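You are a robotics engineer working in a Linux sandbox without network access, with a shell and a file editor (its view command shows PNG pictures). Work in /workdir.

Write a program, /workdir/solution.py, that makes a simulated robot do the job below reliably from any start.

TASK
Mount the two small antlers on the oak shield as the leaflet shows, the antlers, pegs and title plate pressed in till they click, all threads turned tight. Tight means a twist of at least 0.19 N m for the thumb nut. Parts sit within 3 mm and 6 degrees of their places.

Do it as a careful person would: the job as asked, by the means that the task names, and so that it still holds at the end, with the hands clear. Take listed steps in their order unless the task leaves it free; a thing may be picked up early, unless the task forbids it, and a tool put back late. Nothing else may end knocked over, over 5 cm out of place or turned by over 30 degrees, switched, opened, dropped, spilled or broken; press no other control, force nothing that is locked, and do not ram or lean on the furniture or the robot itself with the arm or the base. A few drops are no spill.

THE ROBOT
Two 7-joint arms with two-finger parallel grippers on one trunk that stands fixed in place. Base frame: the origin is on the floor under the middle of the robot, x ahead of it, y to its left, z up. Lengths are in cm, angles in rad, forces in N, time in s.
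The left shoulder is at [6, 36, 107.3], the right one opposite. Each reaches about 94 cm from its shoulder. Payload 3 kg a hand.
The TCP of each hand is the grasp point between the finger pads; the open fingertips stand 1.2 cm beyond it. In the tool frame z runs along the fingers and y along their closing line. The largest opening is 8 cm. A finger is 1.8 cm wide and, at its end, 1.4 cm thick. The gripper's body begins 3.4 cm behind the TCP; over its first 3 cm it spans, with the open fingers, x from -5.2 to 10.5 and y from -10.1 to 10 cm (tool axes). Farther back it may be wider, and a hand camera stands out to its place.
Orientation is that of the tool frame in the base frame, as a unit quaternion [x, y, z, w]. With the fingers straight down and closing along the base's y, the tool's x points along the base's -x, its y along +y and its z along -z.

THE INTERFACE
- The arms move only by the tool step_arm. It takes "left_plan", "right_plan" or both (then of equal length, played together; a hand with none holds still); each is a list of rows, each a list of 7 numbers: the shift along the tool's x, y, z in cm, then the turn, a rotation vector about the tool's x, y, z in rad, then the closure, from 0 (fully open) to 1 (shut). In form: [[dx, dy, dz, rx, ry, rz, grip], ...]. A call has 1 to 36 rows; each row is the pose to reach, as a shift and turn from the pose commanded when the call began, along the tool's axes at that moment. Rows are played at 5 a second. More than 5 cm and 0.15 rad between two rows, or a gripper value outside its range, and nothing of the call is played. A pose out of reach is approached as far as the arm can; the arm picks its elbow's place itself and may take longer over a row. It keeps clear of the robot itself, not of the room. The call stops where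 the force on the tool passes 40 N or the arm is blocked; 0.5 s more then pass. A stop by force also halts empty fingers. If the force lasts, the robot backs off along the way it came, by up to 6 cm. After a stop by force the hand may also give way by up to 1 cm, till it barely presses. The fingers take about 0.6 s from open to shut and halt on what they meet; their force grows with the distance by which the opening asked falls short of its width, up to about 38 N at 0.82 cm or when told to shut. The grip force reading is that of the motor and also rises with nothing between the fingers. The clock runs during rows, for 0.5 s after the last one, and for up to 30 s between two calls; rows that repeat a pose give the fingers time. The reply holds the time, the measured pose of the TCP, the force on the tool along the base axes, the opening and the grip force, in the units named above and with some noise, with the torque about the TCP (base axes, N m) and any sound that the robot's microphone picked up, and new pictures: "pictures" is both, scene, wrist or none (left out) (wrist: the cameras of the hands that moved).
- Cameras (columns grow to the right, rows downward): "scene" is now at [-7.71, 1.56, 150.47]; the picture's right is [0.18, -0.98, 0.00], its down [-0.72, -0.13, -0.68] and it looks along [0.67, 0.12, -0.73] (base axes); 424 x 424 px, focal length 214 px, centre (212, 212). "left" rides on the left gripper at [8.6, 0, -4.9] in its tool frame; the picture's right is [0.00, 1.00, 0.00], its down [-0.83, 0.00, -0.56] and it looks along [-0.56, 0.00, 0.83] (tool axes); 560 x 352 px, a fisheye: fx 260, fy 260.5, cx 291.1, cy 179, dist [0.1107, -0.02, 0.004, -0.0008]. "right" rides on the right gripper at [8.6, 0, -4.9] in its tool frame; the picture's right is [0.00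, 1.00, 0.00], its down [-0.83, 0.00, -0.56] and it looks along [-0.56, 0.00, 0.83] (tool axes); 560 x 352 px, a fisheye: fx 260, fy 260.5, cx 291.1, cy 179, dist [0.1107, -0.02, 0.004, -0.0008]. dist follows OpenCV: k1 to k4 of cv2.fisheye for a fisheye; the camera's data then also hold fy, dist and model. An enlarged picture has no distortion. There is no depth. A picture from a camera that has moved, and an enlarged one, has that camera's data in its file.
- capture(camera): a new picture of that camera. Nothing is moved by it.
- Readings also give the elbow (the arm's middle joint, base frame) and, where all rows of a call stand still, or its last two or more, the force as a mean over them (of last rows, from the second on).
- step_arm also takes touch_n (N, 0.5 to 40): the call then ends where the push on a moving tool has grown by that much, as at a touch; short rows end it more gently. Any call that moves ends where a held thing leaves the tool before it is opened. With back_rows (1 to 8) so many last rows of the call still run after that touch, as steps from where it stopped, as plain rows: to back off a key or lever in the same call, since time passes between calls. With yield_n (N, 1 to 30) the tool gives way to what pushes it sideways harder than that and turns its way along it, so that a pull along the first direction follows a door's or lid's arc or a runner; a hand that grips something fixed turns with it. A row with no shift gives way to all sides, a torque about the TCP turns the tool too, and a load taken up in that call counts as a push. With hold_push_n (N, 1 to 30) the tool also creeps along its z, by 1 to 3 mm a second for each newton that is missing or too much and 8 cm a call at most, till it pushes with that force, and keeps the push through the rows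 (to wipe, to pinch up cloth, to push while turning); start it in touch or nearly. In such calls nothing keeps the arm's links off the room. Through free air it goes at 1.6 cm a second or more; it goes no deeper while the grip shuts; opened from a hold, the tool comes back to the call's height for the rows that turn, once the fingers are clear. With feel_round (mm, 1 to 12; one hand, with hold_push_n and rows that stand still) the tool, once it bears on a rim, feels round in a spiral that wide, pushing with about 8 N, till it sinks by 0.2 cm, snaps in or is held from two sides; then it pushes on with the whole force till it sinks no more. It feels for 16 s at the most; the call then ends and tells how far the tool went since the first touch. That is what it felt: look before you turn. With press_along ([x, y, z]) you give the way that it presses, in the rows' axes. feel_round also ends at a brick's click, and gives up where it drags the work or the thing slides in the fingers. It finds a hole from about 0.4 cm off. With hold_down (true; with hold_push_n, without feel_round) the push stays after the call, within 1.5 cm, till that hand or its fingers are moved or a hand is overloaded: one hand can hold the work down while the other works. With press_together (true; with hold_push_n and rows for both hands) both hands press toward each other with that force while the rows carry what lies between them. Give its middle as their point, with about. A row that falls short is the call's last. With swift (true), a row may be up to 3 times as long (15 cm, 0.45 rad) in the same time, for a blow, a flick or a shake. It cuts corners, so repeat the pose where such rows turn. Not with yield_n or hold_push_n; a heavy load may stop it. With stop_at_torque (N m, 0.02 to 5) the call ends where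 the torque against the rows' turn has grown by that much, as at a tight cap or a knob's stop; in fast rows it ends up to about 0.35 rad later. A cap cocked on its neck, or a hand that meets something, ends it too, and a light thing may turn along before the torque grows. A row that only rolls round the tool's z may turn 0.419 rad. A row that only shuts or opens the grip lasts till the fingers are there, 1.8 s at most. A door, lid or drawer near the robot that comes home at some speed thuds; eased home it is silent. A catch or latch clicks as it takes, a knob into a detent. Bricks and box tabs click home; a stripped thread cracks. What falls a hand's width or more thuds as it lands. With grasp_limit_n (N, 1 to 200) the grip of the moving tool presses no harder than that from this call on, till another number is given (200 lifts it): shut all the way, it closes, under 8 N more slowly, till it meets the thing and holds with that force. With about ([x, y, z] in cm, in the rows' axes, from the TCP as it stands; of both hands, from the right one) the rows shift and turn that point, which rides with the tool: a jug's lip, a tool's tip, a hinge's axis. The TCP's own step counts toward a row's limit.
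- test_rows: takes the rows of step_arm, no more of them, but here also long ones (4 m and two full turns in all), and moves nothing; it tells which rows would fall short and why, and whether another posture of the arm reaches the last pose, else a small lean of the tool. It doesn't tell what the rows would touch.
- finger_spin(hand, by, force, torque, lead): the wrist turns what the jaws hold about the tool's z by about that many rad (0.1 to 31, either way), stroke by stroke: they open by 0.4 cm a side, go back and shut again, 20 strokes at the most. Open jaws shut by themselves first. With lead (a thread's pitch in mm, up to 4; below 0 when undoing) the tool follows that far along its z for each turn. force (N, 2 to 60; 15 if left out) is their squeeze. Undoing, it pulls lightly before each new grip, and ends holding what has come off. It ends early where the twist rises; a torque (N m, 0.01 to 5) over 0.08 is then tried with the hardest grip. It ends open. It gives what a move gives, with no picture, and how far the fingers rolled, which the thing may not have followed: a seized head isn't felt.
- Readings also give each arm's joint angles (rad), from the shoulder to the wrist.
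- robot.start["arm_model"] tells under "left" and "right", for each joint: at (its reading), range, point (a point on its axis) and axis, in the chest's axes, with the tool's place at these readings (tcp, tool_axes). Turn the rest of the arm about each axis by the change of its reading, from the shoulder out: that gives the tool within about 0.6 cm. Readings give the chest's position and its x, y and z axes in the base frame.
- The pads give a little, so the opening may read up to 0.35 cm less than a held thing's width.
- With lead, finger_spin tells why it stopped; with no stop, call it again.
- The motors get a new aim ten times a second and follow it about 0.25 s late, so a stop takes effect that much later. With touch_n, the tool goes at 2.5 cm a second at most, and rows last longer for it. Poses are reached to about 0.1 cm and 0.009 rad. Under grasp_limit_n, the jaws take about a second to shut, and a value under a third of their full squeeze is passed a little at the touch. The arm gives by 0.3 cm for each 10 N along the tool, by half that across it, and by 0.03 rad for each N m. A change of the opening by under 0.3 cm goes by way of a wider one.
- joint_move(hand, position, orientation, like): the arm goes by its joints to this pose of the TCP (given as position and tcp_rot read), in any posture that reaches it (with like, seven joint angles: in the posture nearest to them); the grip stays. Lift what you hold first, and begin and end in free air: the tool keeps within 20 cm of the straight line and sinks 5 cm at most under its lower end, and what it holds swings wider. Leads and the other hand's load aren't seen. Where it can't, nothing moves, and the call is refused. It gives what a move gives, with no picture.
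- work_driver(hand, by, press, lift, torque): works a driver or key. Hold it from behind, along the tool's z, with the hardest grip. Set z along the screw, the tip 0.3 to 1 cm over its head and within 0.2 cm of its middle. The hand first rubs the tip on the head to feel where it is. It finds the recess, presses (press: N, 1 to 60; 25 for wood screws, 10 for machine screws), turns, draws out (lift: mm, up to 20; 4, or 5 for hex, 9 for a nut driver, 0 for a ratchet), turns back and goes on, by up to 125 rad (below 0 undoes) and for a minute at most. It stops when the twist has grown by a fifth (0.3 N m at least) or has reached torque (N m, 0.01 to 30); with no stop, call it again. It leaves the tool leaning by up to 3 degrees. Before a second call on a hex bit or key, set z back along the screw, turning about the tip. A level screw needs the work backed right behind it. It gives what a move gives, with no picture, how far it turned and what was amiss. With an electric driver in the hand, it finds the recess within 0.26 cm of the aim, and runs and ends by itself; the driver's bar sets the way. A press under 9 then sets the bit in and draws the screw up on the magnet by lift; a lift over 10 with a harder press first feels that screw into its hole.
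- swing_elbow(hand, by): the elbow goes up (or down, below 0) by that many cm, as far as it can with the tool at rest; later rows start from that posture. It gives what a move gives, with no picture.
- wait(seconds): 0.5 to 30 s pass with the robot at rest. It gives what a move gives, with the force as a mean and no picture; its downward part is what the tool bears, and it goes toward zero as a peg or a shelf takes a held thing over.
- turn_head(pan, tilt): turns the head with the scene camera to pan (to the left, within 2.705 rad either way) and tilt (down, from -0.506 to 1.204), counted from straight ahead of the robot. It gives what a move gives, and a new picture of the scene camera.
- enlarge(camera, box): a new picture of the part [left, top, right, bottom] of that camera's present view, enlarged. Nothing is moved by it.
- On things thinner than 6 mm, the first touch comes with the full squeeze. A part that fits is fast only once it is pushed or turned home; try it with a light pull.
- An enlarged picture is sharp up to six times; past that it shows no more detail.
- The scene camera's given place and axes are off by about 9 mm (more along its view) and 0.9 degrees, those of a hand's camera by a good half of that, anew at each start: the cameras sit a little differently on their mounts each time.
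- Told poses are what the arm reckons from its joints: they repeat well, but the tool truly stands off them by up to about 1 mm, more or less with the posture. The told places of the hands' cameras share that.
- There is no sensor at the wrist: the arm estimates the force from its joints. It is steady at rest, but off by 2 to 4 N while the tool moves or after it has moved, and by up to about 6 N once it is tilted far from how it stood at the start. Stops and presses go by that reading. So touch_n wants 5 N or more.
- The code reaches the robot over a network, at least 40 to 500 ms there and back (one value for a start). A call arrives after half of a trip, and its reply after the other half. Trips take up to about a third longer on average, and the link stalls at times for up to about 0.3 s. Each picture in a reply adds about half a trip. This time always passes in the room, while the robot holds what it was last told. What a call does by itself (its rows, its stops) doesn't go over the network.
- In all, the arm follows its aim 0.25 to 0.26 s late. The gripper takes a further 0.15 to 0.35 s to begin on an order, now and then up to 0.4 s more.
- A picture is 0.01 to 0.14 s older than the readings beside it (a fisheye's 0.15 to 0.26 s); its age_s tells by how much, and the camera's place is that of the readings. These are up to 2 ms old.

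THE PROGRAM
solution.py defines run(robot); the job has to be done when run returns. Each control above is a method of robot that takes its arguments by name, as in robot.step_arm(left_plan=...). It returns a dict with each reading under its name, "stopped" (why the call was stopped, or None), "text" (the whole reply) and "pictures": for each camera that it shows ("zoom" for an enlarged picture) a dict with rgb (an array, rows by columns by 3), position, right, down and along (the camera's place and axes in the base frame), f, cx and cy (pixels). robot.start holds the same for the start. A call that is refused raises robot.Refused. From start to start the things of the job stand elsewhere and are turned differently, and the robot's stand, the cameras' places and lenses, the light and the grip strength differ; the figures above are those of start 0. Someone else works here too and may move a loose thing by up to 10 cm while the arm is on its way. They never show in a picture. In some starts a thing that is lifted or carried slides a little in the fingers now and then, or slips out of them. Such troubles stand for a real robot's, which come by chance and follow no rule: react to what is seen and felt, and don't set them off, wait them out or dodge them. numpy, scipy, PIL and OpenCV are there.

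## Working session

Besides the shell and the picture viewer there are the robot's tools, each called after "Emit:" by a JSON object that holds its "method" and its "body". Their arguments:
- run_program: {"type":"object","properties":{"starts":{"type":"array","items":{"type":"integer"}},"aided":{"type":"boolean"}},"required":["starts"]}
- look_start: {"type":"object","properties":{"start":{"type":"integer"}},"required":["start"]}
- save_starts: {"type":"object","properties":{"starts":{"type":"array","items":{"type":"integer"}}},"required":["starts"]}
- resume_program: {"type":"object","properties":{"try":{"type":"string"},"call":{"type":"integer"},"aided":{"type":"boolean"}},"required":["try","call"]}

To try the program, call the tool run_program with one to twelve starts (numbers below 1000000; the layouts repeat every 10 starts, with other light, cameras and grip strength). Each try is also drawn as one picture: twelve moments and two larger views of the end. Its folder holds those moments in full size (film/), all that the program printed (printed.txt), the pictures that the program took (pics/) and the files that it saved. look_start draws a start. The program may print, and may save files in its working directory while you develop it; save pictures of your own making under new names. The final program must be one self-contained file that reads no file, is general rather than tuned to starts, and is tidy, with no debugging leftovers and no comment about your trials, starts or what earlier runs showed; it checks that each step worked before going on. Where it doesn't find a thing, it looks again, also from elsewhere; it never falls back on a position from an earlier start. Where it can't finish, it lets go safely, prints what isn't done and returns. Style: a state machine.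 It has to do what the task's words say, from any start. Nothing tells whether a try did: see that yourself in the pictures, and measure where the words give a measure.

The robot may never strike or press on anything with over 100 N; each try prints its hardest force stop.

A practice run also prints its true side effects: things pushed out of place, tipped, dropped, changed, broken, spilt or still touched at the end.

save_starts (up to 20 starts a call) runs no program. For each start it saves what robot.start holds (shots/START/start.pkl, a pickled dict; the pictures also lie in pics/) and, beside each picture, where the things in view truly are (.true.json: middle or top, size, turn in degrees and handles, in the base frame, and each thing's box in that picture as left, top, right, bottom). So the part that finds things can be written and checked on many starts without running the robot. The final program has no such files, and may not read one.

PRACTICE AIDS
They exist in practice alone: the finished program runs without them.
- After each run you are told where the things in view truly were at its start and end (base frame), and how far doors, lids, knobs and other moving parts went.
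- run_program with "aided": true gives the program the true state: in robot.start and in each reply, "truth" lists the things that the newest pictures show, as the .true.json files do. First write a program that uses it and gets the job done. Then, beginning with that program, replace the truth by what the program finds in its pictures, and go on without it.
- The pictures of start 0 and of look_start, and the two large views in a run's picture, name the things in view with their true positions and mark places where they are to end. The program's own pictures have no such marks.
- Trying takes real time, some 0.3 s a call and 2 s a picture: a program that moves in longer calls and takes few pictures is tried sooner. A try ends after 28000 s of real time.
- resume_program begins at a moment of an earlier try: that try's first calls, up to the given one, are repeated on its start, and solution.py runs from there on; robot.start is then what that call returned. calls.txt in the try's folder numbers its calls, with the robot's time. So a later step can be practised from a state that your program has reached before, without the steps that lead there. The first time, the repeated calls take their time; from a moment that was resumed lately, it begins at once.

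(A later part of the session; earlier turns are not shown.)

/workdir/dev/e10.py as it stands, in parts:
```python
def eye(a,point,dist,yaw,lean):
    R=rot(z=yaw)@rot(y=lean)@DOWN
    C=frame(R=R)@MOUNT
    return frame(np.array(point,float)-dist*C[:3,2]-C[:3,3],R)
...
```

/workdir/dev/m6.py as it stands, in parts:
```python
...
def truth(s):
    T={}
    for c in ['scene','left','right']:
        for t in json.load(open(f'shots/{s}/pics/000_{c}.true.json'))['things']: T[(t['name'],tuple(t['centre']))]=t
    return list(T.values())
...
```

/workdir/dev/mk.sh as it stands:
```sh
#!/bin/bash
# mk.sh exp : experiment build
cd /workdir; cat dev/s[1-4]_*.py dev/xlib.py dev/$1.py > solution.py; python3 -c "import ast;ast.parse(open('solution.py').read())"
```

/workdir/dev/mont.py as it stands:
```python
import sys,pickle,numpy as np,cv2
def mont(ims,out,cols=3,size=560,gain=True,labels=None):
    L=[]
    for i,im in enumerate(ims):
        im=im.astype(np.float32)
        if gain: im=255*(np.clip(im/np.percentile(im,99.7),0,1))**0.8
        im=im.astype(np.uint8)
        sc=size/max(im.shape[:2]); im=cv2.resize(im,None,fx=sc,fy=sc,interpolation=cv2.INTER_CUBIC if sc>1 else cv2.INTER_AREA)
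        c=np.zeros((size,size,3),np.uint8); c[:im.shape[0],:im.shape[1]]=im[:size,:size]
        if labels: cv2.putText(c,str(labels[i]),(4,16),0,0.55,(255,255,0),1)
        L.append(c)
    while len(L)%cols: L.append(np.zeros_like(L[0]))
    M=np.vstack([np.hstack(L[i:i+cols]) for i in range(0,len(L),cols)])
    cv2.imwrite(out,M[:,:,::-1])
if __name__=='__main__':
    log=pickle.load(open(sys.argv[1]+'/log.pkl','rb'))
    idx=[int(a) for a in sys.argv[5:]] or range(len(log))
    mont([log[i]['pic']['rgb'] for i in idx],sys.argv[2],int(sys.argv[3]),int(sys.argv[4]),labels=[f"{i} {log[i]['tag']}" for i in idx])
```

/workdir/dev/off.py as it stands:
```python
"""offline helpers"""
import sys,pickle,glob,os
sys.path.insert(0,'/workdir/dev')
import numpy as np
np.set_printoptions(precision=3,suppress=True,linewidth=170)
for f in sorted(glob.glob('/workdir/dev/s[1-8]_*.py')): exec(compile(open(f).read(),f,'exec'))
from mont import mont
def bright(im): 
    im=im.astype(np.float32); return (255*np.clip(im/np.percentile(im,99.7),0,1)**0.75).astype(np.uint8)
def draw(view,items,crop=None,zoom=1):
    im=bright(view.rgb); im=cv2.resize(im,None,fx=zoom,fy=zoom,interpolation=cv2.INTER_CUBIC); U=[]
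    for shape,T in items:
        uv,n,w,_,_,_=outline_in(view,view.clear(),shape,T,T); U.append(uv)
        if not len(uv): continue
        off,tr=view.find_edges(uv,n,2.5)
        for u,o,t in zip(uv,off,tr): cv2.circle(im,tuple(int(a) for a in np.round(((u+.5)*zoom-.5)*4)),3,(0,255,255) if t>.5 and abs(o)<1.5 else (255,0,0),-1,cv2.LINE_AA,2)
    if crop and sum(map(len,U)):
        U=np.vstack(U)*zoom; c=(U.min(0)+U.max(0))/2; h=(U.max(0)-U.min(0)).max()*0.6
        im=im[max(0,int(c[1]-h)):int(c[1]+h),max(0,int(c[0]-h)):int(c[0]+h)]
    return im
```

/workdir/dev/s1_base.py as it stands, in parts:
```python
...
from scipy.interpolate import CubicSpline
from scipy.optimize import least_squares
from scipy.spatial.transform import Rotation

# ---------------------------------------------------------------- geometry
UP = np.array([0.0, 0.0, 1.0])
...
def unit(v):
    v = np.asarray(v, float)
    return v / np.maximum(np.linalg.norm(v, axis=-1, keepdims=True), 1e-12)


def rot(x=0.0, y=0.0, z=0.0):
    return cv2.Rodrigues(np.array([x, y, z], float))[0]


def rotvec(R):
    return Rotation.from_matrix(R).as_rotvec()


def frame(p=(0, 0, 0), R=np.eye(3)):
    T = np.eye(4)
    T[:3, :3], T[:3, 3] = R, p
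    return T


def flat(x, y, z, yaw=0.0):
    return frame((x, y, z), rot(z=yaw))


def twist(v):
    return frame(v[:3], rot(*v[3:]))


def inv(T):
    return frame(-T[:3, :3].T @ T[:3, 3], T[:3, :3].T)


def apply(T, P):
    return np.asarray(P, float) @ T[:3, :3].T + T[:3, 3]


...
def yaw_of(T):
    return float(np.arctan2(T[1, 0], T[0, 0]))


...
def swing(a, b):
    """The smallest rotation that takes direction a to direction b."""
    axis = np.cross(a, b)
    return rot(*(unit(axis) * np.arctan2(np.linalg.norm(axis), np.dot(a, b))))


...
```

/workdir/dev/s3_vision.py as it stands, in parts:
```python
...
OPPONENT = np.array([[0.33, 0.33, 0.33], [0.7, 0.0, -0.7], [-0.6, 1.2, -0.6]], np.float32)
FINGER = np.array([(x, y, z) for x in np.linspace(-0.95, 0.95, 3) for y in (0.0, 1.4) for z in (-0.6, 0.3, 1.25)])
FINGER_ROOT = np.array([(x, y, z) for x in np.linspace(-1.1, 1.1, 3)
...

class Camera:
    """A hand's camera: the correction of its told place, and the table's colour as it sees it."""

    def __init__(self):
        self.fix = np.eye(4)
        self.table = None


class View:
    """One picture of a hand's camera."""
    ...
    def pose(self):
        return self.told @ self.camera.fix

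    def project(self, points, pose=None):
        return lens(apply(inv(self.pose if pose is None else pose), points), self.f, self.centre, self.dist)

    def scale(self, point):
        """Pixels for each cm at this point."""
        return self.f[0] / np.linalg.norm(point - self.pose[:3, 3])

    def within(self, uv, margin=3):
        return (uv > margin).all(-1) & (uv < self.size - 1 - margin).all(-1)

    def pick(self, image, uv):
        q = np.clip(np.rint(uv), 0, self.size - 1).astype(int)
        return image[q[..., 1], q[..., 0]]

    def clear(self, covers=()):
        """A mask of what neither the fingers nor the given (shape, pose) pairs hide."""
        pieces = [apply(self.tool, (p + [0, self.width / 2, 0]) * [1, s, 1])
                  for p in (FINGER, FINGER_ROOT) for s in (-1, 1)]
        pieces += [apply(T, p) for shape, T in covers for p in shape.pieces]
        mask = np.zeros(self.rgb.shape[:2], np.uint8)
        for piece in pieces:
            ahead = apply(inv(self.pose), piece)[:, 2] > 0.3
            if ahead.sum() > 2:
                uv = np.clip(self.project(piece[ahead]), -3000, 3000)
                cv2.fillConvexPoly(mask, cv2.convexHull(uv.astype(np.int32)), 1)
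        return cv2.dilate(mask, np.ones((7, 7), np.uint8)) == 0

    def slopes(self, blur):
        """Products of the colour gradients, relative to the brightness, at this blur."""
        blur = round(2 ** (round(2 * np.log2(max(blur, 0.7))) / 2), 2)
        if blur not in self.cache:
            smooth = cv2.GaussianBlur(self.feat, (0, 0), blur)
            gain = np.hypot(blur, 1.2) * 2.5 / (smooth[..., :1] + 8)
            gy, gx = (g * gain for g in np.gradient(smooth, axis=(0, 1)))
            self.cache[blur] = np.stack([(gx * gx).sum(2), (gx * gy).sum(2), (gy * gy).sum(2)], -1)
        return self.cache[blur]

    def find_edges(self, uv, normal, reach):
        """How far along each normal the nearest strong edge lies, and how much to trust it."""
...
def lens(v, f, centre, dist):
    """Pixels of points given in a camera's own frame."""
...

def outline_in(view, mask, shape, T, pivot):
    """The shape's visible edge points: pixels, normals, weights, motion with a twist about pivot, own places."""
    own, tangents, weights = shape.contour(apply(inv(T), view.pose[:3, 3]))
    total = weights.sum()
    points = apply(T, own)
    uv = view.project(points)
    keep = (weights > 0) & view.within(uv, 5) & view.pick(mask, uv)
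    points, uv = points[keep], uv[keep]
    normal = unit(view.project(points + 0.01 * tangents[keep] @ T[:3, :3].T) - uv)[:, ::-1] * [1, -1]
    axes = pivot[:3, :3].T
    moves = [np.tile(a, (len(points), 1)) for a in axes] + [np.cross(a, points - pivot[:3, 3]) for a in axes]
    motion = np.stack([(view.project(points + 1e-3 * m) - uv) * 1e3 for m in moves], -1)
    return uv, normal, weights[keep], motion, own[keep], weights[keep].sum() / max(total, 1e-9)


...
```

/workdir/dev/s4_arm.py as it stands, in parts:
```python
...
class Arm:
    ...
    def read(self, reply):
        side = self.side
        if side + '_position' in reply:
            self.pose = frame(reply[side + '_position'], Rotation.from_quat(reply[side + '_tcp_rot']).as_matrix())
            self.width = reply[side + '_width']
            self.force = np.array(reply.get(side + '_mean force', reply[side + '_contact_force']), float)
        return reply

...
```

View /workdir/pics/a.png

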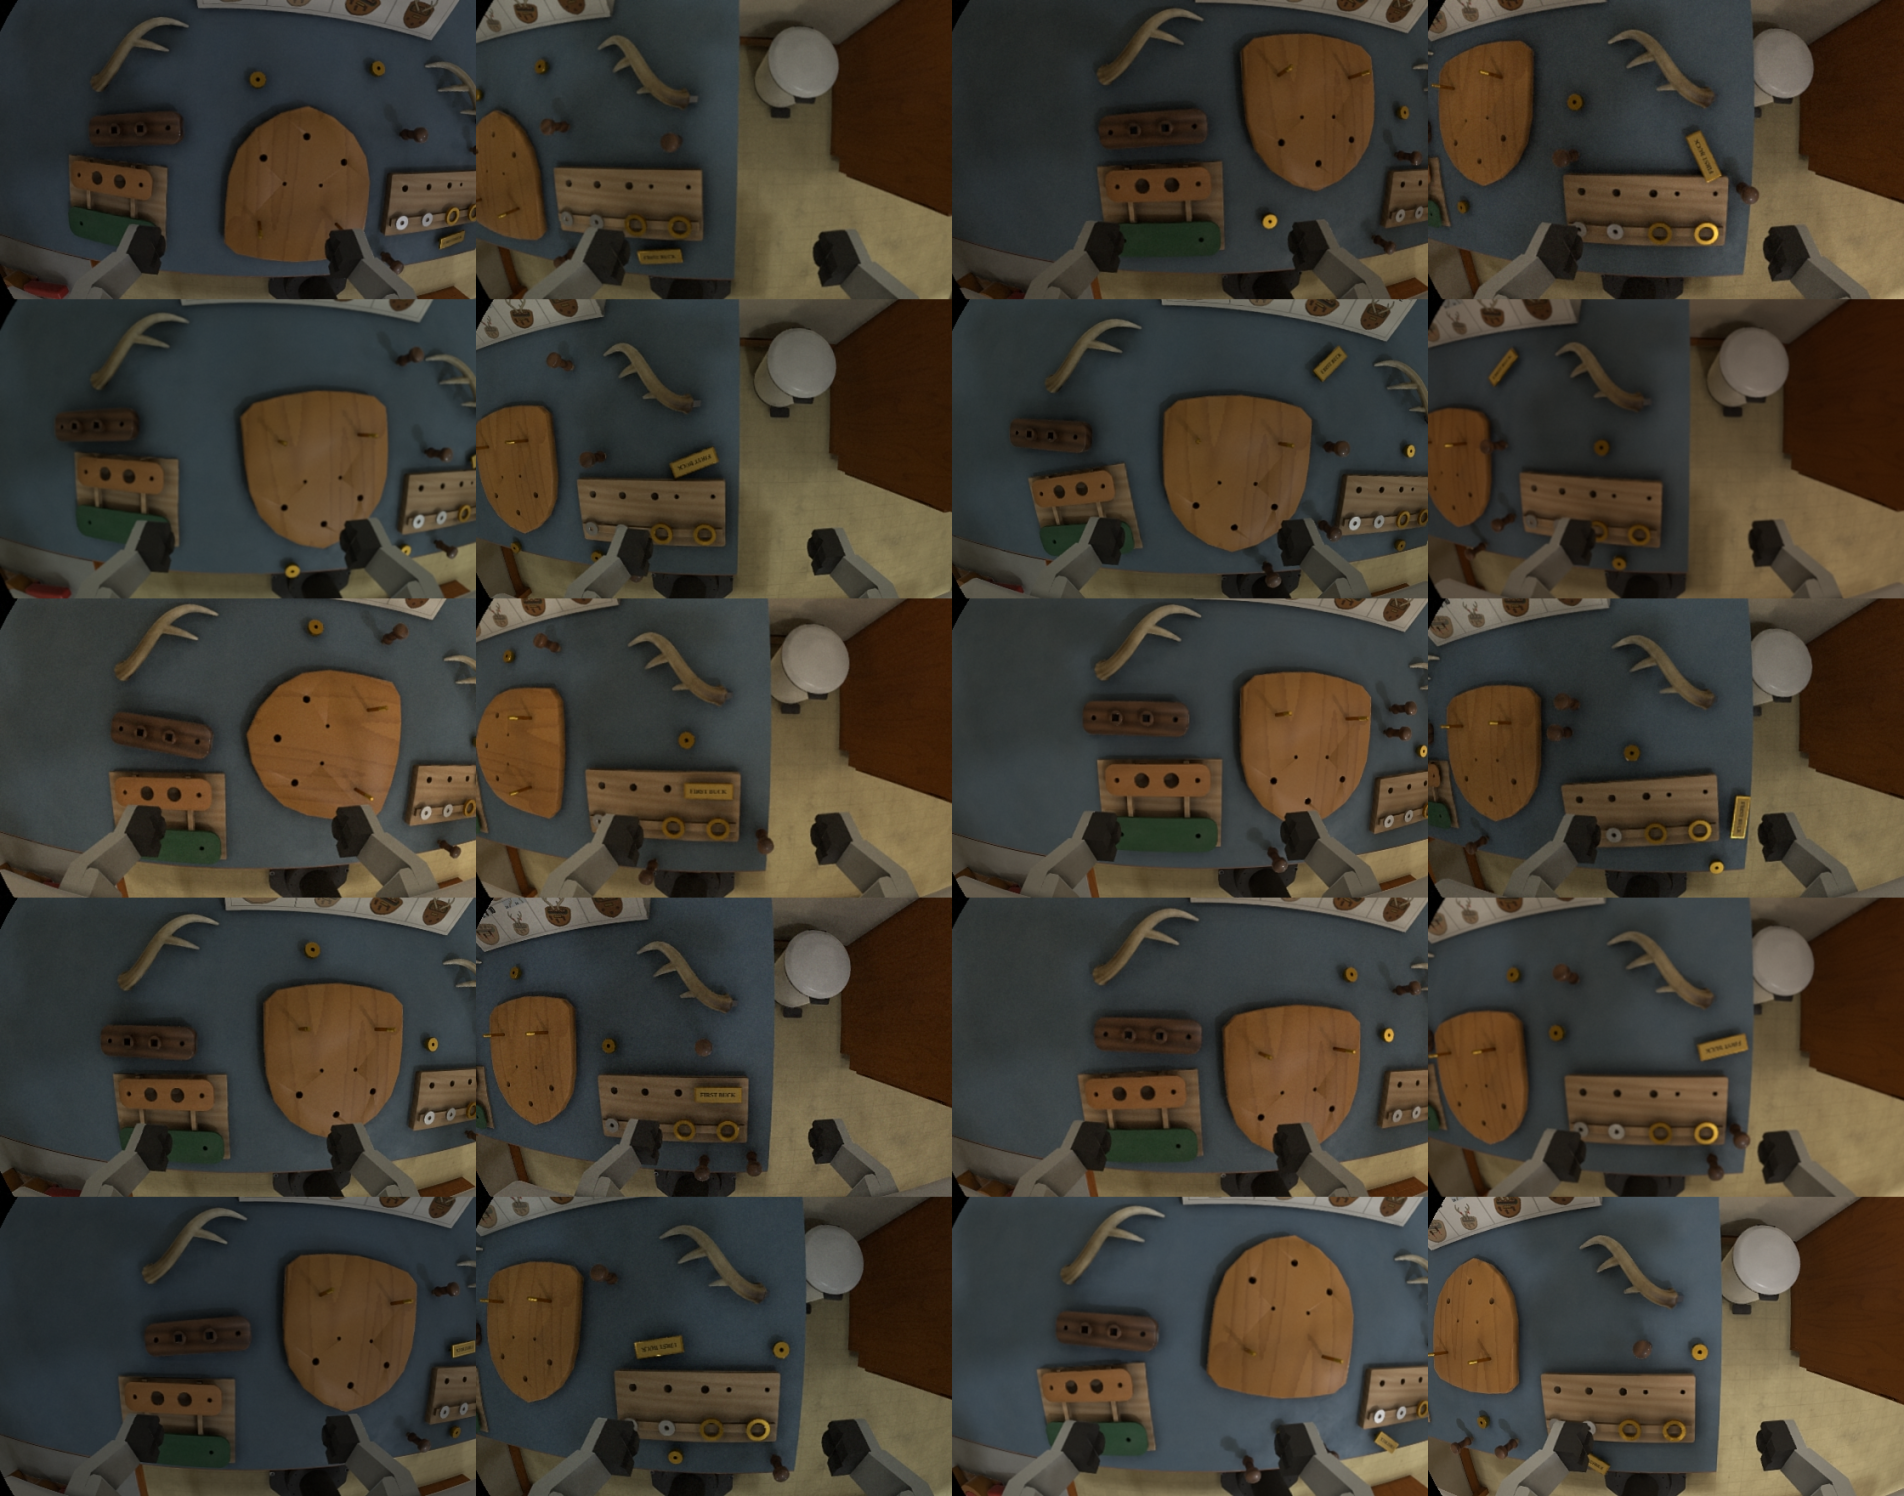

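```bash
cd /workdir; python3 - <<'EOF'
s=open('dev/s1_base.py').read()
s=s.replace("from scipy.optimize import least_squares\n","from scipy.optimize import least_squares\nfrom scipy.spatial import ConvexHull\n")
open('dev/s1_base.py','w').write(s)
EOF
cat > dev/s2_shapes.py <<'EOF'

# ---------------------------------------------------------------- shapes

def circle(r, x=0.0, y=0.0, n=32):
    a = np.arange(n) * 2 * np.pi / n
    return np.c_[x + r * np.cos(a), y + r * np.sin(a)]


def oblong(a, b, r=0.0, x=0.0, y=0.0):
    """Outline of a rectangle with half sides a and b and corners of radius r."""
    points = []
    for k, (sx, sy) in enumerate([(1, 1), (-1, 1), (-1, -1), (1, -1)]):
        for t in (np.linspace(0, 1, 7) if r else [0.5]):
            angle = (k + t) * np.pi / 2
            points.append((x + sx * (a - r) + r * np.cos(angle), y + sy * (b - r) + r * np.sin(angle)))
    return np.array(points)


def along(outline, step, least=20):
    """Evenly spread points on a closed outline, and the directions there."""
    a = np.asarray(outline, float)
    d = np.roll(a, -1, 0) - a
    length = np.linalg.norm(d, axis=1)
    ends = np.cumsum(length)
    n = max(least, int(ends[-1] / step))
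    s = (np.arange(n) + 0.5) * ends[-1] / n
    k = np.searchsorted(ends, s)
    return a[k] + d[k] * (1 - (ends[k] - s) / length[k])[:, None], unit(d[k])


def level(points, z):
    points = np.reshape(points, (-1, 2))
    return np.c_[points, np.full(len(points), float(z))]


class Shape:
    """What a kind of thing looks like and what room it takes, in its own frame."""

    def __init__(self, colour=None, turns=1):
        self.colour = colour
        self.turns = turns                  # how many turns about its z look alike; 0 if it is round
        self.edges = np.zeros((0, 13))      # point, tangent, both faces' normals, weight
        self.rings = np.zeros((0, 9))       # middle, axis, radius, slope, weight
        self.balls = np.zeros((0, 4))       # solid spheres, which hide its own edges behind them
        self.pieces = []                    # surface points of its convex pieces
        self.openings = []                  # outlines of the holes that one sees through
        self.rests = [np.eye(4)]            # the ways it can lie on a level support, the usual one first

    @cached_property
    def body(self):
        return np.vstack(self.pieces)

    @cached_property
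    def middle(self):
        return (self.body.min(0) + self.body.max(0)) / 2

    @cached_property
    def radius(self):
        return float(np.linalg.norm(self.body - self.middle, axis=1).max())

    @cached_property
    def hulls(self):
        """The corners and the bounding planes of each piece."""
        hulls = [ConvexHull(piece) for piece in self.pieces]
        return [(h.points[h.vertices], np.unique(h.equations.round(3), axis=0)) for h in hulls]

    def rim(self, outline, z, face=1, weight=1.0, step=0.3):
        """The upper (face 1) or lower (face -1) edge of an upright wall."""
        p, t = along(outline, step)
        n = len(p)
        rows = np.c_[level(p, z), level(t, 0), np.tile(UP * face, (n, 1)),
                     level(t[:, ::-1] * [1, -1], 0), np.full(n, weight)]
        self.edges = np.vstack([self.edges, rows])

    def hole(self, outline, z, weight=1.0, step=0.15, face=1):
        self.rim(outline[::-1], z, face, weight, step)

    def line(self, a, b, first, second, weight=1.0, n=16):
        a, b = np.array(a, float), np.array(b, float)
        p = a + np.linspace(0.06, 0.94, n)[:, None] * (b - a)
        self.edges = np.vstack([self.edges, np.c_[p, np.tile(np.r_[unit(b - a), first, second, weight], (n, 1))]])

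    def prism(self, outline, low, high, step=0.7):
        wall = np.vstack([along(outline, step, 8)[0], outline[::1 + len(outline) // 20]])
        spans = [np.arange(a + step, b, 1.4 * step) for a, b in zip(wall.min(0), wall.max(0))]
        cap = [p for p in np.stack(np.meshgrid(*spans), -1).reshape(-1, 2)
               if cv2.pointPolygonTest(outline.astype(np.float32), tuple(map(float, p)), False) > 0]
        levels = np.linspace(low, high, 2 + int((high - low) / step))
        self.pieces.append(np.vstack([level(wall, z) for z in levels] + [level(cap, high)]))

    def lathe(self, profile, x=0.0, y=0.0, weight=1.0, step=0.15):
        """The side of an upright turned shape with a profile of (height, radius)."""
        for (z0, r0), (z1, r1) in zip(profile[:-1], profile[1:]):
            n = int(round((z1 - z0) / step))
            for t in (np.arange(n) + 0.5) / max(n, 1):
                row = [x, y, z0 + t * (z1 - z0), 0, 0, 1, r0 + t * (r1 - r0), (r1 - r0) / (z1 - z0), weight]
                self.rings = np.vstack([self.rings, row])

    def tube(self, knots, weight=1.0, each=6):
        """A smooth tapering tube through knots of (x, y, z, radius)."""
        spline = CubicSpline(np.arange(len(knots)), np.asarray(knots, float))
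        s = np.linspace(0, len(knots) - 1, each * (len(knots) - 1) + 1)
        p, d = spline(s), spline(s, 1)
        speed = np.linalg.norm(d[:, :3], axis=1)
        self.rings = np.vstack([self.rings, np.c_[p[:, :3], unit(d[:, :3]), p[:, 3], d[:, 3] / speed,
                                                  np.full(len(s), weight)]])
        self.balls = np.vstack([self.balls, p])
        for k in range(0, len(s) - 1, each):
            self.pieces.append(np.vstack([q[:3] + q[3] * level(circle(1, n=8), 0) @ swing(UP, unit(t[:3])).T
                                          for q, t in zip(p[k:k + each + 1:2], d[k::2])]))

    def contour(self, eye):
        """Points and tangents of the edges seen from eye, with weights that are 0 where hidden."""
        e, r = self.edges, self.rings
        view = unit(eye - e[:, :3])
        seen = np.maximum((view * e[:, 6:9]).sum(1), (view * e[:, 9:12]).sum(1)) > 0.06
        points, tangents, weights = [e[:, :3]], [e[:, 3:6]], [e[:, 12] * seen]
        w = eye - r[:, :3]
        height = (w * r[:, 3:6]).sum(1)
        across = w - height[:, None] * r[:, 3:6]
        cos = (r[:, 6] + r[:, 7] * height) / np.maximum(np.linalg.norm(across, axis=1), 1e-6)
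        seen, cos = np.abs(cos) < 0.97, np.clip(cos, -1, 1)[:, None]
        u = unit(across)
        for side in (-1, 1):
            out = cos * u + side * np.sqrt(1 - cos ** 2) * np.cross(r[:, 3:6], u)
            p = r[:, :3] + r[:, 6:7] * out
            points.append(p)
            tangents.append(unit(np.cross(out - r[:, 7:8] * r[:, 3:6], eye - p)))
            weights.append(r[:, 8] * seen)
        points, tangents, weights = np.vstack(points), np.vstack(tangents), np.concatenate(weights)
        if len(self.balls):
            to = self.balls[:, :3] - eye
            rays = points - eye
            far = np.linalg.norm(rays, axis=1, keepdims=True)
            depth = (rays / far) @ to.T
            miss = (to ** 2).sum(1) - depth ** 2 + np.maximum(depth - far, 0) ** 2
            weights = weights * ~(miss < (0.9 * self.balls[:, 3]) ** 2).any(1)
        return points, tangents, weights

    def hides(self, points, eye, margin):
        """Which of the points it hides from eye."""
        hidden = np.zeros(len(points), bool)
        rays = eye - points
        t = np.clip(((self.middle - points) * rays).sum(1) / (rays ** 2).sum(1), 0, 1)
        near = np.linalg.norm(points + t[:, None] * rays - self.middle, axis=1) < self.radius + margin
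        for _, planes in self.hulls if near.any() else ():
            rate = rays[near] @ planes[:, :3].T + 1e-9
            cut = (margin - planes[:, 3] - points[near] @ planes[:, :3].T) / rate
            hidden[near] |= np.where(rate < 0, cut, 0).max(1) < np.where(rate > 0, cut, 1).min(1)
        return hidden


EOF
cat > dev/s2b_kit.py <<'EOF'
# ---------------------------------------------------------------- the kit, in cm

TABLE = 74.0
FACE = 2.0
STUDS = [(-6.2, 6.3), (6.2, 6.3)]
STUD_TOP = 7.0
PEG_HOLES = [(-6.2, -3.7), (6.2, -3.7), (0.0, -7.2)]
PLATE_HOLES = [(-2.8, 0.0), (2.8, 0.0)]
BOSSES = [(-2.25, 0.0), (2.25, 0.0)]
SHIELD_HALF = [(0, -11.7), (4.1, -10.3), (7.5, -8.0), (9.9, -4.8), (11.15, -1.0), (11.45, 4.0),
               (11.45, 10.2), (9.5, 12.0), (4.0, 12.9), (0, 13.2)]
PEG_PROFILE = [(0.0, 0.48), (1.2, 0.48), (1.21, 0.9), (1.8, 0.9), (2.25, 0.63), (4.1, 0.66),
               (4.6, 1.2), (5.4, 1.2), (5.65, 0.95), (5.8, 0.4)]
BEAM = [(0.0, 0.0, 1.0, 1.2), (0.12, 0.25, 1.98, 1.1), (0.91, 0.98, 3.57, 1.05), (2.58, 2.45, 4.98, 0.97),
        (5.04, 4.7, 6.04, 0.93), (7.22, 8.27, 7.0, 0.75), (6.81, 11.9, 8.21, 0.48), (6.1, 13.4, 8.8, 0.17)]
TINE = [(4.2, 6.45, 6.6, 0.6), (3.5, 8.2, 6.9, 0.45), (2.66, 10.09, 7.09, 0.17)]
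BROW = [(0.8, 2.7, 4.5, 0.55), (0.4, 3.9, 4.9, 0.42), (0.1, 5.1, 5.0, 0.17)]
TENON = (0.48, 1.85)


def make_shield():
    s = Shape('oak')
    outline = np.array(SHIELD_HALF + [(-x, y) for x, y in SHIELD_HALF[-2:0:-1]])
    s.rim(outline, FACE, step=0.4)
    s.rim(outline, 0.0, -1, 0.3, 0.8)
    for x, y in PEG_HOLES:
        s.hole(circle(0.52, x, y), FACE)
    for x, y in PLATE_HOLES:
        s.hole(circle(0.26, x, y), FACE, 0.6)
    s.prism(outline, 0, FACE, 1.0)
    for x, y in STUDS:
        s.lathe([(FACE + 0.2, 0.3), (STUD_TOP - 0.1, 0.3)], x, y, 0.7, 0.2)
        s.prism(circle(0.3, x, y, 8), FACE, STUD_TOP)
    return s


def make_sheet(colour, a, b, r, thick, windows=()):
    s = Shape(colour, 2)
    outline = oblong(a, b, r)
    s.rim(outline, thick)
    s.rim(outline, 0.0, -1, 0.4, 0.5)
    for x, _ in STUDS:
        s.hole(circle(0.365, x), thick, 2.0, 0.08)
    for x, _ in windows:
        s.hole(circle(1.15, x), thick, 1.0, 0.2)
    s.prism(outline, 0, thick)
    return s


def make_block():
    s = Shape('walnut', 2)
    outline = oblong(8.1, 2.5, 1.9)
    s.rim(oblong(8.0, 2.4, 1.8), 2.3, 1, 0.4)
    s.rim(oblong(8.05, 2.45, 1.85), 0.1, -1, 0.3, 0.5)
    for x, _ in STUDS:
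        s.hole(circle(0.365, x), 2.4, 2.0, 0.08)
    for x, _ in BOSSES:
        s.hole(oblong(0.52, 0.52, 0, x), 3.5, 2.0, 0.12)
        s.prism(circle(1.05, x), 2.4, 3.5)
    s.prism(outline, 0, 2.4)
    return s


def make_ring(colour, outer, inner, thick):
    s = Shape(colour, 0)
    s.rim(circle(outer, n=64), thick, step=0.12)
    s.rim(circle(outer, n=64), 0.0, -1, 0.5, 0.15)
    s.hole(circle(inner, n=48), thick, step=0.1)
    s.prism(circle(outer), 0, thick)
    s.openings.append(level(circle(inner), thick))
    return s


def make_nut():
    s = Shape('brass', 0)
    s.rim(circle(1.14, n=64), 1.6, step=0.12)
    s.rim(circle(1.2, n=64), 0.55, -1, 0.6, 0.15)
    s.hole(circle(0.325), 1.6, 1.5, 0.07)
    s.lathe([(0.6, 1.21), (1.5, 1.21)], weight=0.6)
    s.prism(circle(1.22), 0.5, 1.6)
    s.prism(circle(0.7), 0, 0.5)
    return s


def make_plate():
    s = Shape('brass')
    s.rim(oblong(3.57, 1.17), 1.67, step=0.15)
    s.rim(oblong(3.57, 1.17), 1.23, -1, 0.6, 0.2)
    s.rim(oblong(3.3, 1.0), 1.7, step=0.15)
    s.prism(oblong(3.6, 1.2), 1.2, 1.7)
    for x, _ in PLATE_HOLES:
        s.prism(circle(0.22, x, 0, 8), 0, 1.2)
    return s


def make_peg():
    s = Shape('walnut', 0)
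    s.lathe(PEG_PROFILE, step=0.1)
    s.rim(circle(0.48), 0.0, -1, 1.0, 0.1)
    s.rim(circle(0.9), 1.2, -1, 1.0, 0.15)
    s.rim(circle(1.2), 4.6, -1, 0.6, 0.2)
    s.rim(circle(1.17), 5.5, 1, 0.4, 0.2)
    s.balls = np.array([(0, 0, z, r) for z, r in ((1.7, 0.75), (2.3, 0.63), (2.9, 0.64), (3.5, 0.65), (4.1, 0.7))]
                       + [(x, y, 5.0, 0.55) for x, y in circle(0.62, n=12)]
                       + [(x, y, 1.5, 0.32) for x, y in circle(0.58, n=14)] + [(0, 0, 5.0, 0.85)])
    for r, low, high in ((0.48, 0, 1.2), (0.9, 1.2, 2.0), (0.66, 2.0, 4.4), (1.2, 4.4, 5.7)):
        s.prism(circle(r, n=12), low, high)
    return s


def make_antler(side, tines):
    """side is 1 for the antler that spreads toward its own +x, -1 for its mirror image."""
    s = Shape('bone')
    for knots in [BEAM] + tines:
        s.tube(np.array(knots) * [side, 1, 1, 1])
    h, length = TENON
    sides = [np.array(n, float) for n in ((1, 0, 0), (0, 1, 0), (-1, 0, 0), (0, -1, 0))]
    for a, b in zip(sides, sides[1:] + sides[:1]):
        corner = h * (a + b)
        s.line(corner - length * UP, corner, a, b, 2.0, 20)
        s.line(corner - length * UP, h * (a - b) - length * UP, a, -UP, 2.0, 10)
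    s.balls = np.vstack([s.balls, [(x, y, 0.25, 0.45) for x, y in circle(1.15, n=20)]])
    s.prism(oblong(h, h), -length, 0)
    s.prism(circle(1.55), 0, 0.7)
    s.rests = [frame((0, 0, 1.6), rot(y=-0.288 * side) @ rot(x=-0.779))]
    return s


def make_board():
    s = Shape('pine')
    outline = oblong(12.5, 5.5, 0.4)
    s.rim(outline, 1.5, step=0.4)
    s.rim(outline, 0.0, -1, 0.3, 0.8)
    for x, r in ((-9.3, 0.57), (-3.8, 0.57), (1.7, 0.57), (5.2, 0.34), (10.8, 0.34)):
        s.hole(circle(r, x, 3.1), 1.5)
    s.prism(outline, 0, 1.5)
    s.prism(oblong(12.3, 0.7, 0, 0, -2.7), 1.5, 2.3)
    return s


def make_tray():
    s = Shape('pine', 2)
    s.rim(oblong(9.5, 8.0), 0.6, step=0.4)
    s.prism(oblong(9.5, 8.0), 0, 0.6)
    for x in (-3.9, 3.9):
        s.prism(oblong(0.4, 7.5, 0, x), 0.6, 1.6)
    return s


SHAPES = {
    'shield': make_shield(), 'board': make_board(), 'tray': make_tray(),
    'pad': make_sheet('felt', 9.3, 3.0, 2.2, 0.5), 'cover': make_sheet('oak', 8.1, 2.5, 1.9, 0.4, BOSSES),
    'block': make_block(), 'washer': make_ring('steel', 1.25, 0.335, 0.4),
    'collar': make_ring('brass', 1.74, 1.11, 0.6), 'nut': make_nut(), 'plate': make_plate(), 'peg': make_peg(),
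    'forked antler': make_antler(-1, [TINE]), 'three-point antler': make_antler(1, [TINE, BROW]),
}

EOF
sed -i '1i from functools import cached_property\n' dev/s1_base.py
python3 - <<'EOF'
s=open('/workdir/dev/s3_vision.py').read()
a=s.index("FINGER = "); b=s.index("class Camera")
s=s[:a]+'''

def make_finger():
    """The finger on the tool's +y side, with its pad at y = 0."""
    s = Shape()
    for half, section in ((0.9, ((0.0, -0.6), (0.0, 1.2), (1.3, 1.2), (1.4, -0.6))),
                          (1.05, ((0.6, -0.6), (1.4, -0.6), (1.3, -2.0), (2.6, -2.0), (1.1, -3.5), (2.6, -3.5)))):
        s.pieces.append(np.array([(x, y, z) for x in np.linspace(-half, half, 3) for y, z in section]))
    return s


FINGER = make_finger()


'''+s[b:]
a=s.index("    def clear("); b=s.index("    def slopes(")
s=s[:a]+'''    def fingers(self):
        return [(FINGER, self.tool @ flat(0, 0, 0, turn) @ flat(0, self.width / 2, 0)) for turn in (0, np.pi)]

    def shows(self, points, covers=(), margin=0.15):
        """Which points lie in the picture, behind neither the fingers nor the (shape, pose) pairs in covers."""
        shown = self.within(self.project(points), 5)
        for shape, T in self.fingers() + list(covers):
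            back = inv(T)
            shown[shown] = ~shape.hides(apply(back, points[shown]), apply(back, self.pose[:3, 3]), margin)
        return shown

    def silhouette(self, shape, T, box=None):
        """A mask of the shape in the picture, or in the box (left, top, width, height) of it."""
        left, top, width, height = box or (0, 0, *self.size)
        mask = np.zeros((height, width), np.uint8)
        own = inv(self.pose) @ T
        for value, outlines in ((1, [corners for corners, _ in shape.hulls]), (0, shape.openings)):
            for points in outlines:
                points = apply(own, points)
                points = points[points[:, 2] > 0.3]
                if len(points) > 2:
                    uv = np.clip(lens(points, self.f, self.centre, self.dist) - (left, top), -3000, 3000)
                    cv2.fillConvexPoly(mask, cv2.convexHull(np.rint(uv * 4).astype(np.int32)), value, shift=2)
        return mask

'''+s[b:]
a=s.index("def outline_in(")
s=s[:a]+'''class Sight:
    """The edges of one shape that one view shows."""

    def __init__(self, view, shape, T, covers):
        self.view, self.shape = view, shape
        own, _, weights = shape.contour(apply(inv(T), view.pose[:3, 3]))
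        self.shown = view.shows(apply(T, own), covers)
        self.share = (weights * self.shown).sum() / max(weights.sum(), 1e-9)

    def place(self, T, pivot):
        """Works out the edges' pixels and normals, and how they move with a twist about pivot."""
        view = self.view
        own, tangents, weights = self.shape.contour(apply(inv(T), view.pose[:3, 3]))
        points = apply(T, own)
        uv = view.project(points)
        self.keep = keep = (weights > 0) & self.shown & view.within(uv)
        points, self.own, self.uv, self.weight = points[keep], own[keep], uv[keep], weights[keep]
        moves = [tangents[keep] @ T[:3, :3].T] + [np.tile(a, (len(points), 1)) for a in pivot[:3, :3].T]
        moves += [np.cross(a, points - pivot[:3, 3]) for a in pivot[:3, :3].T]
        motion = np.moveaxis(view.project(points + 1e-3 * np.array(moves)) - self.uv, 0, -1) * 1e3
        self.normal, self.motion = unit(motion[..., 0])[:, ::-1] * [1, -1], motion[..., 1:]
        return len(points)


def moved(T, pivot, x):
    return pivot @ twist(x) @ inv(pivot) @ T


def search(sights, T, pivot, span, step):
    """The pose on a grid of twists about pivot whose edges lie best on those of the pictures."""
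    arm = np.abs(apply(inv(pivot) @ T, sights[0].shape.body)).max(0)
    lever = np.r_[1, 1, 1, np.hypot(arm[1], arm[2]), np.hypot(arm[0], arm[2]), np.hypot(arm[0], arm[1])]
    while np.prod(2 * np.ceil(span * lever / step) + 1) > 6000:
        step *= 1.15
    grid = np.stack(np.meshgrid(*[np.linspace(-s, s, 2 * int(np.ceil(s * k / step)) + 1)
                                  for s, k in zip(span, lever)]), -1).reshape(-1, 6)
    score, total = np.zeros(len(grid)), 1e-9
    for sight in sights:
        some = slice(None, None, 1 + sight.place(T, pivot) // 220)
        view, n, w = sight.view, sight.normal[some], sight.weight[some]
        uv = sight.uv[some] + np.moveaxis(sight.motion[some] @ grid.T, -1, 0)
        j = view.pick(view.slopes(0.45 * step * view.scale(T[:3, 3])), uv)
        strength = np.sqrt(np.maximum((j * np.c_[n[:, 0] ** 2, 2 * n[:, 0] * n[:, 1], n[:, 1] ** 2]).sum(2), 0))
        score += (strength / (strength + 0.2)) @ w
        total += w.sum()
    score = score / total - 0.01 * ((grid / np.maximum(span, 1e-9)) ** 2).sum(1)
    return moved(T, pivot, grid[np.argmax(score)]), step


class Fit:
    """A pose, the share of the visible edges that agree with it, and the share that is visible."""

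    def __init__(self, pose, sights):
        self.pose, self.sights = pose, sights
        agree = sum((s.weight * s.trust)[np.abs(s.offset) < max(1.5, 0.035 * s.view.scale(pose[:3, 3]))].sum()
                    for s in sights)
        self.match = agree / max(sum(s.weight.sum() for s in sights), 1e-9)
        self.seen = max((s.share for s in sights), default=0.0)


def refine(sights, T, pivot, sigma, prior, reach):
    """Least squares on the edges; sigma is how far each part of the twist from prior is trusted."""
    sigma = np.maximum(np.asarray(sigma, float), 1e-4)
    change = inv(pivot) @ T @ inv(prior) @ pivot
    x = np.r_[change[:3, 3], rotvec(change[:3, :3])]
    for shrink in (1.0, 1.0, 0.7, 0.5, 0.35, 0.25, 0.2, 0.2):
        sights = [s for s in sights if s.place(T, pivot)]
        rows = [np.zeros((0, 9))]
        for s in sights:
            pixels = max(2.5, shrink * reach * s.view.scale(T[:3, 3]))
            s.offset, s.trust = s.view.find_edges(s.uv, s.normal, pixels)
            rows.append(np.c_[np.einsum('na,nak->nk', s.normal, s.motion), s.offset, s.weight * s.trust,
                              np.full(len(s.uv), pixels)])
        rows = np.vstack(rows)
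        A, b, weight, dx = rows[:, :6], rows[:, 6], rows[:, 7], np.zeros(6)
        for k in range(5):
            w = 0.1 * weight / (1 + ((b - A @ dx) / (rows[:, 8] * (0.6 if k < 2 else 0.3))) ** 2)
            dx = np.linalg.solve((A.T * w) @ A + np.diag(sigma ** -2), (A.T * w) @ b - x / sigma ** 2)
        x += dx
        T = moved(prior, pivot, x)
    return Fit(T, sights)


def fit(shape, T, views, span, sigma, pivot=None, covers=(), step=0.2):
    """Finds a shape's pose near T: on a grid of twists about pivot within span first, then finely."""
    def sighted(pose):
        return [s for s in (Sight(view, shape, pose, covers) for view in views) if s.share > 0.04]

    prior, span = T, np.array(span, float)
    pivot = frame(apply(T, shape.middle)) if pivot is None else pivot
    sights = sighted(T)
    while span.any() and sights:
        T, used = search(sights, T, pivot, span, step)
        span, sights = span * 0.35 * (used > 1.4 * step), sighted(T)
    return refine(sights, T, pivot, sigma, prior, step)


def calibrate(camera, sights, T):
    """Corrects the camera's place by sights of one thing that lies flat, and gives that thing's pose."""
    def misses(x):
        rows = [x[:6] / [1, 1, 1, 0.02, 0.02, 0.02]]
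        for s in sights:
            uv = s.view.project(apply(T @ flat(x[6], x[7], 0, x[8]), s.own), s.view.told @ twist(x[:6]))
            rows.append((((uv - s.uv) * s.normal).sum(1) - s.offset) * np.sqrt(s.weight * s.trust))
        return np.concatenate(rows)

    x = least_squares(misses, np.zeros(9), loss='soft_l1', f_scale=0.7, x_scale=[1, 1, 1, 0.05, 0.05, 0.05, 1, 1, 0.1]).x
    camera.fix = twist(x[:6])
    return T @ flat(x[6], x[7], 0, x[8])

'''
open('/workdir/dev/s3_vision.py','w').write(s)
s=open('/workdir/dev/off.py').read()
s=s.replace("s[1-8]_*.py","s[1-8]*_*.py").replace("uv,n,w,_,_,_=outline_in(view,view.clear(),shape,T,T); U.append(uv)","sg=Sight(view,shape,T,covers); sg.place(T,T); uv,n=sg.uv,sg.normal; U.append(uv)").replace("def draw(view,items,crop=None,zoom=1):","def draw(view,items,crop=None,zoom=1,covers=()):")
s+='''
KIND={'oak shield':'shield','backing pad':'pad','walnut block':'block','leather cover':'cover','thick washer':'washer','brass collar':'collar','thumb nut':'nut','title plate':'plate','hanging peg':'peg','drilled parts board':'board','forked antler':'forked antler','three-point antler':'three-point antler'}
def true_pose(t):
    k=KIND[t['name']]; y=np.radians(t['yaw']); c=t['centre']
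    if k=='shield': return flat(c[0],c[1],74,y)@flat(0,-.77,0)
    if 'antler' in k:
        if t['tilt']>20:
            return flat(c[0]-(4.475 if k[0]=='f' else 4.45),c[1]+(6.35 if k[0]=='f' else -6.32),74,y)@SHAPES[k].rests[0]
        return None
    return flat(c[0],c[1],c[2]-t['size'][2]/2 if k!='board' else 74,y)
def load(run):
    log=pickle.load(open(f'/workdir/runs/{run}/log.pkl','rb')); cams={'left':Camera(),'right':Camera()}
    V=[]; truth={}
    for e in log:
        if e['hand'] not in cams: continue
        v=View(e['pic'],cams[e['hand']],e.get('width') or 8.0); v.hand=e['hand']; v.tag=e['tag']; v.truth=e.get('truth'); V.append(v)
        for t in e.get('truth') or []:
            if t['name'] in KIND: truth[(t['name'],round(t['centre'][0]),round(t['centre'][1]))]=t
    return V,cams,list(truth.values())
'''
open('/workdir/dev/off.py','w').write(s)
EOF
sed -i 's/dev\/s\[1-4\]_\*.py/$(ls dev\/s[1-4]*_*.py | LC_ALL=C sort)/' dev/mk.sh
cat > dev/m8.py <<'EOF'
from off import *
import time
def docal(V,cam,hand,shape,T,covers=()):
    vs=[v for v in V if v.hand==hand and v.tag!='start']
    for span in([1.5,1.5,1.2,0,0,.05],[0]*6):
        F=[fit(shape,T,[v],span,[1,1,1,.02,.02,.05],covers=covers,step=.3) for v in vs]
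        F=[f for f in F if f.seen>.5 and f.match>.4]
        T=calibrate(cam,[f.sights[0] for f in F],T)
    return T,F
if __name__=='__main__':
  out={}
  for s in range(10,20):
    V,cams,tr=load(f'013_start{s}'); P=[(KIND[t['name']],true_pose(t)) for t in tr]; out[s]={}
    for hand,k in(('left','shield'),('right','board')):
        t=time.time(); T0=[T for n,T in P if n==k][0]
        T,F=docal(V,cams[hand],hand,SHAPES[k],T0,[(SHAPES[n],Q) for n,Q in P if n in('washer','collar','plate')])
        x=cams[hand].fix; out[s][hand]=x; out[s][k]=T
        e=np.array([(f.pose[:3,3]-T[:3,3]) for f in F])
        print(s,hand,x[:3,3].round(2),np.degrees(rotvec(x[:3,:3])).round(2),'dT',(inv(T0)@T)[:2,3].round(2),round(np.degrees(yaw_of(inv(T0)@T)),1),'n',len(F),'match',round(np.mean([f.match for f in F]),2),'rms',np.sqrt((e**2).mean(0)).round(3),round(time.time()-t,1))
  pickle.dump(out,open('dev/cal13.pkl','wb'))
EOF
ls dev/s*_*.py | LC_ALL=C sort; python3 dev/m8.py
```

```text
dev/s1_base.py
dev/s2_shapes.py
dev/s2b_kit.py
dev/s3_vision.py
dev/s4_arm.py
10 left [ 0.18 -0.18 -0.34] [ 0.3  -0.62 -0.97] dT [0.06 0.02] -0.1 n 7 match 0.98 rms [0.025 0.036 0.035] 0.9Traceback (most recent call last):
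  File "/workdir/dev/m8.py", line 15, in <module>
    t=time.time(); T0=[T for n,T in P if n==k][0]
                      ~~~~~~~~~~~~~~~~~~~~~~~~^^^
IndexError: list index out of range
```

```bash
cd /workdir; cat >> dev/off.py <<'EOF'
def poses(tr):
    P=[(KIND[t['name']],true_pose(t)) for t in tr if 'board' not in t['name']]
    w=max([T[:2,3] for n,T in P if n=='washer'],key=lambda p:p[1]); c=min([T[:2,3] for n,T in P if n=='collar'],key=lambda p:p[1])
    y=np.arctan2(*(c-w)[::-1]); P.append(('board',flat(*w,74,y)@flat(10,2.8,0)))
    a=[T for n,T in P if n=='pad'][0]; b=[T for n,T in P if n=='cover'][0]
    P.append(('tray',flat(*(a[:2,3]+b[:2,3])/2,74,yaw_of(a))))
    return P
EOF
sed -i "s/P=\[(KIND\[t\['name'\]\],true_pose(t)) for t in tr\]/P=poses(tr)/" dev/m8.py; python3 dev/m8.py
```

```text
10 left [ 0.18 -0.18 -0.34] [ 0.3  -0.62 -0.97] dT [0.06 0.02] -0.1 n 7 match 0.98 rms [0.025 0.036 0.035] 0.9
10 right [0.09 0.02 1.29] [ 0.27  0.05 -0.24] dT [-0.06 -0.04] -0.2 n 5 match 0.95 rms [0.045 0.064 0.097] 0.5
11 left [-0.3   0.25 -0.17] [ 0.33 -0.11 -0.03] dT [-0.   -0.12] -0.3 n 7 match 0.97 rms [0.027 0.031 0.028] 0.8
11 right [0.04 0.18 1.1 ] [ 0.13  0.23 -0.42] dT [-0.2   0.02] 0.1 n 5 match 0.96 rms [0.026 0.03  0.055] 0.5
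12 left [-0.48  0.26 -0.07] [ 0.37 -0.02  0.15] dT [-0.03 -0.1 ] -0.0 n 7 match 0.99 rms [0.016 0.029 0.04 ] 0.8
12 right [-0.4  -0.57 -0.51] [-0.09  0.14 -0.24] dT [-0.08  0.03] -0.2 n 5 match 0.95 rms [0.035 0.027 0.059] 0.5
13 left [-0.1   0.11 -1.01] [ 0.31 -0.17 -0.41] dT [-0.09 -0.15] 0.1 n 7 match 0.99 rms [0.03  0.026 0.038] 0.7
13 right [ 0.25 -0.22 -0.67] [ 0.1  -0.25  0.03] dT [-0.13  0.14] -0.1 n 5 match 0.94 rms [0.06  0.066 0.127] 0.4
14 left [-0.02  0.96  0.02] [-0.2  -0.22 -0.07] dT [-0.02 -0.07] 0.2 n 7 match 0.98 rms [0.009 0.025 0.025] 0.9
14 right [-0.12  0.24  0.32] [-0.13 -0.22  0.27] dT [-0.27 -0.08] 0.2 n 5 match 0.95 rms [0.057 0.054 0.113] 0.4
15 left [-0.21  0.37 -0.45] [-0.24  0.69 -0.25] dT [ 0.01 -0.08] -0.1 n 7 match 0.98 rms [0.015 0.023 0.04 ] 0.7
15 right [-0.13  0.21 -0.46] [ 0.27 -0.13  0.48] dT [-0.09 -0.01] 0.1 n 5 match 0.94 rms [0.035 0.043 0.082] 0.4
16 left [ 0.06 -0.26 -0.7 ] [ 0.21 -0.74  0.23] dT [ 0.07 -0.02] 0.5 n 7 match 0.99 rms [0.021 0.025 0.037] 0.7
16 right [-0.64 -0.29 -1.38] [ 0.56 -0.41 -0.11] dT [ 0.   -0.05] 0.1 n 5 match 0.93 rms [0.026 0.031 0.072] 0.5
17 left [ 0.36 -0.02 -0.24] [ 0.27  0.08 -0.19] dT [-0.08 -0.12] 0.3 n 7 match 0.98 rms [0.024 0.034 0.044] 0.7
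17 right [ 0.23 -0.36  0.69] [ 0.05 -0.14  0.11] dT [-0.14  0.03] -0.1 n 5 match 0.95 rms [0.027 0.023 0.065] 0.4
18 left [ 0.28  0.15 -0.51] [ 0.07 -0.04 -0.03] dT [ 0.13 -0.11] 0.5 n 7 match 0.97 rms [0.02  0.031 0.039] 0.8
18 right [-0.28  0.32  1.24] [ 0.27 -0.38 -0.33] dT [-0.15 -0.06] -0.1 n 5 match 0.94 rms [0.044 0.044 0.086] 0.5
19 left [0.54 0.02 0.38] [-0.17 -0.18  0.01] dT [0.02 0.03] -0.2 n 7 match 0.98 rms [0.013 0.035 0.039] 0.7
19 right [ 0.06 -0.06 -0.  ] [0.23 0.1  0.46] dT [-0.11 -0.06] -0.0 n 5 match 0.96 rms [0.038 0.034 0.072] 0.5
```

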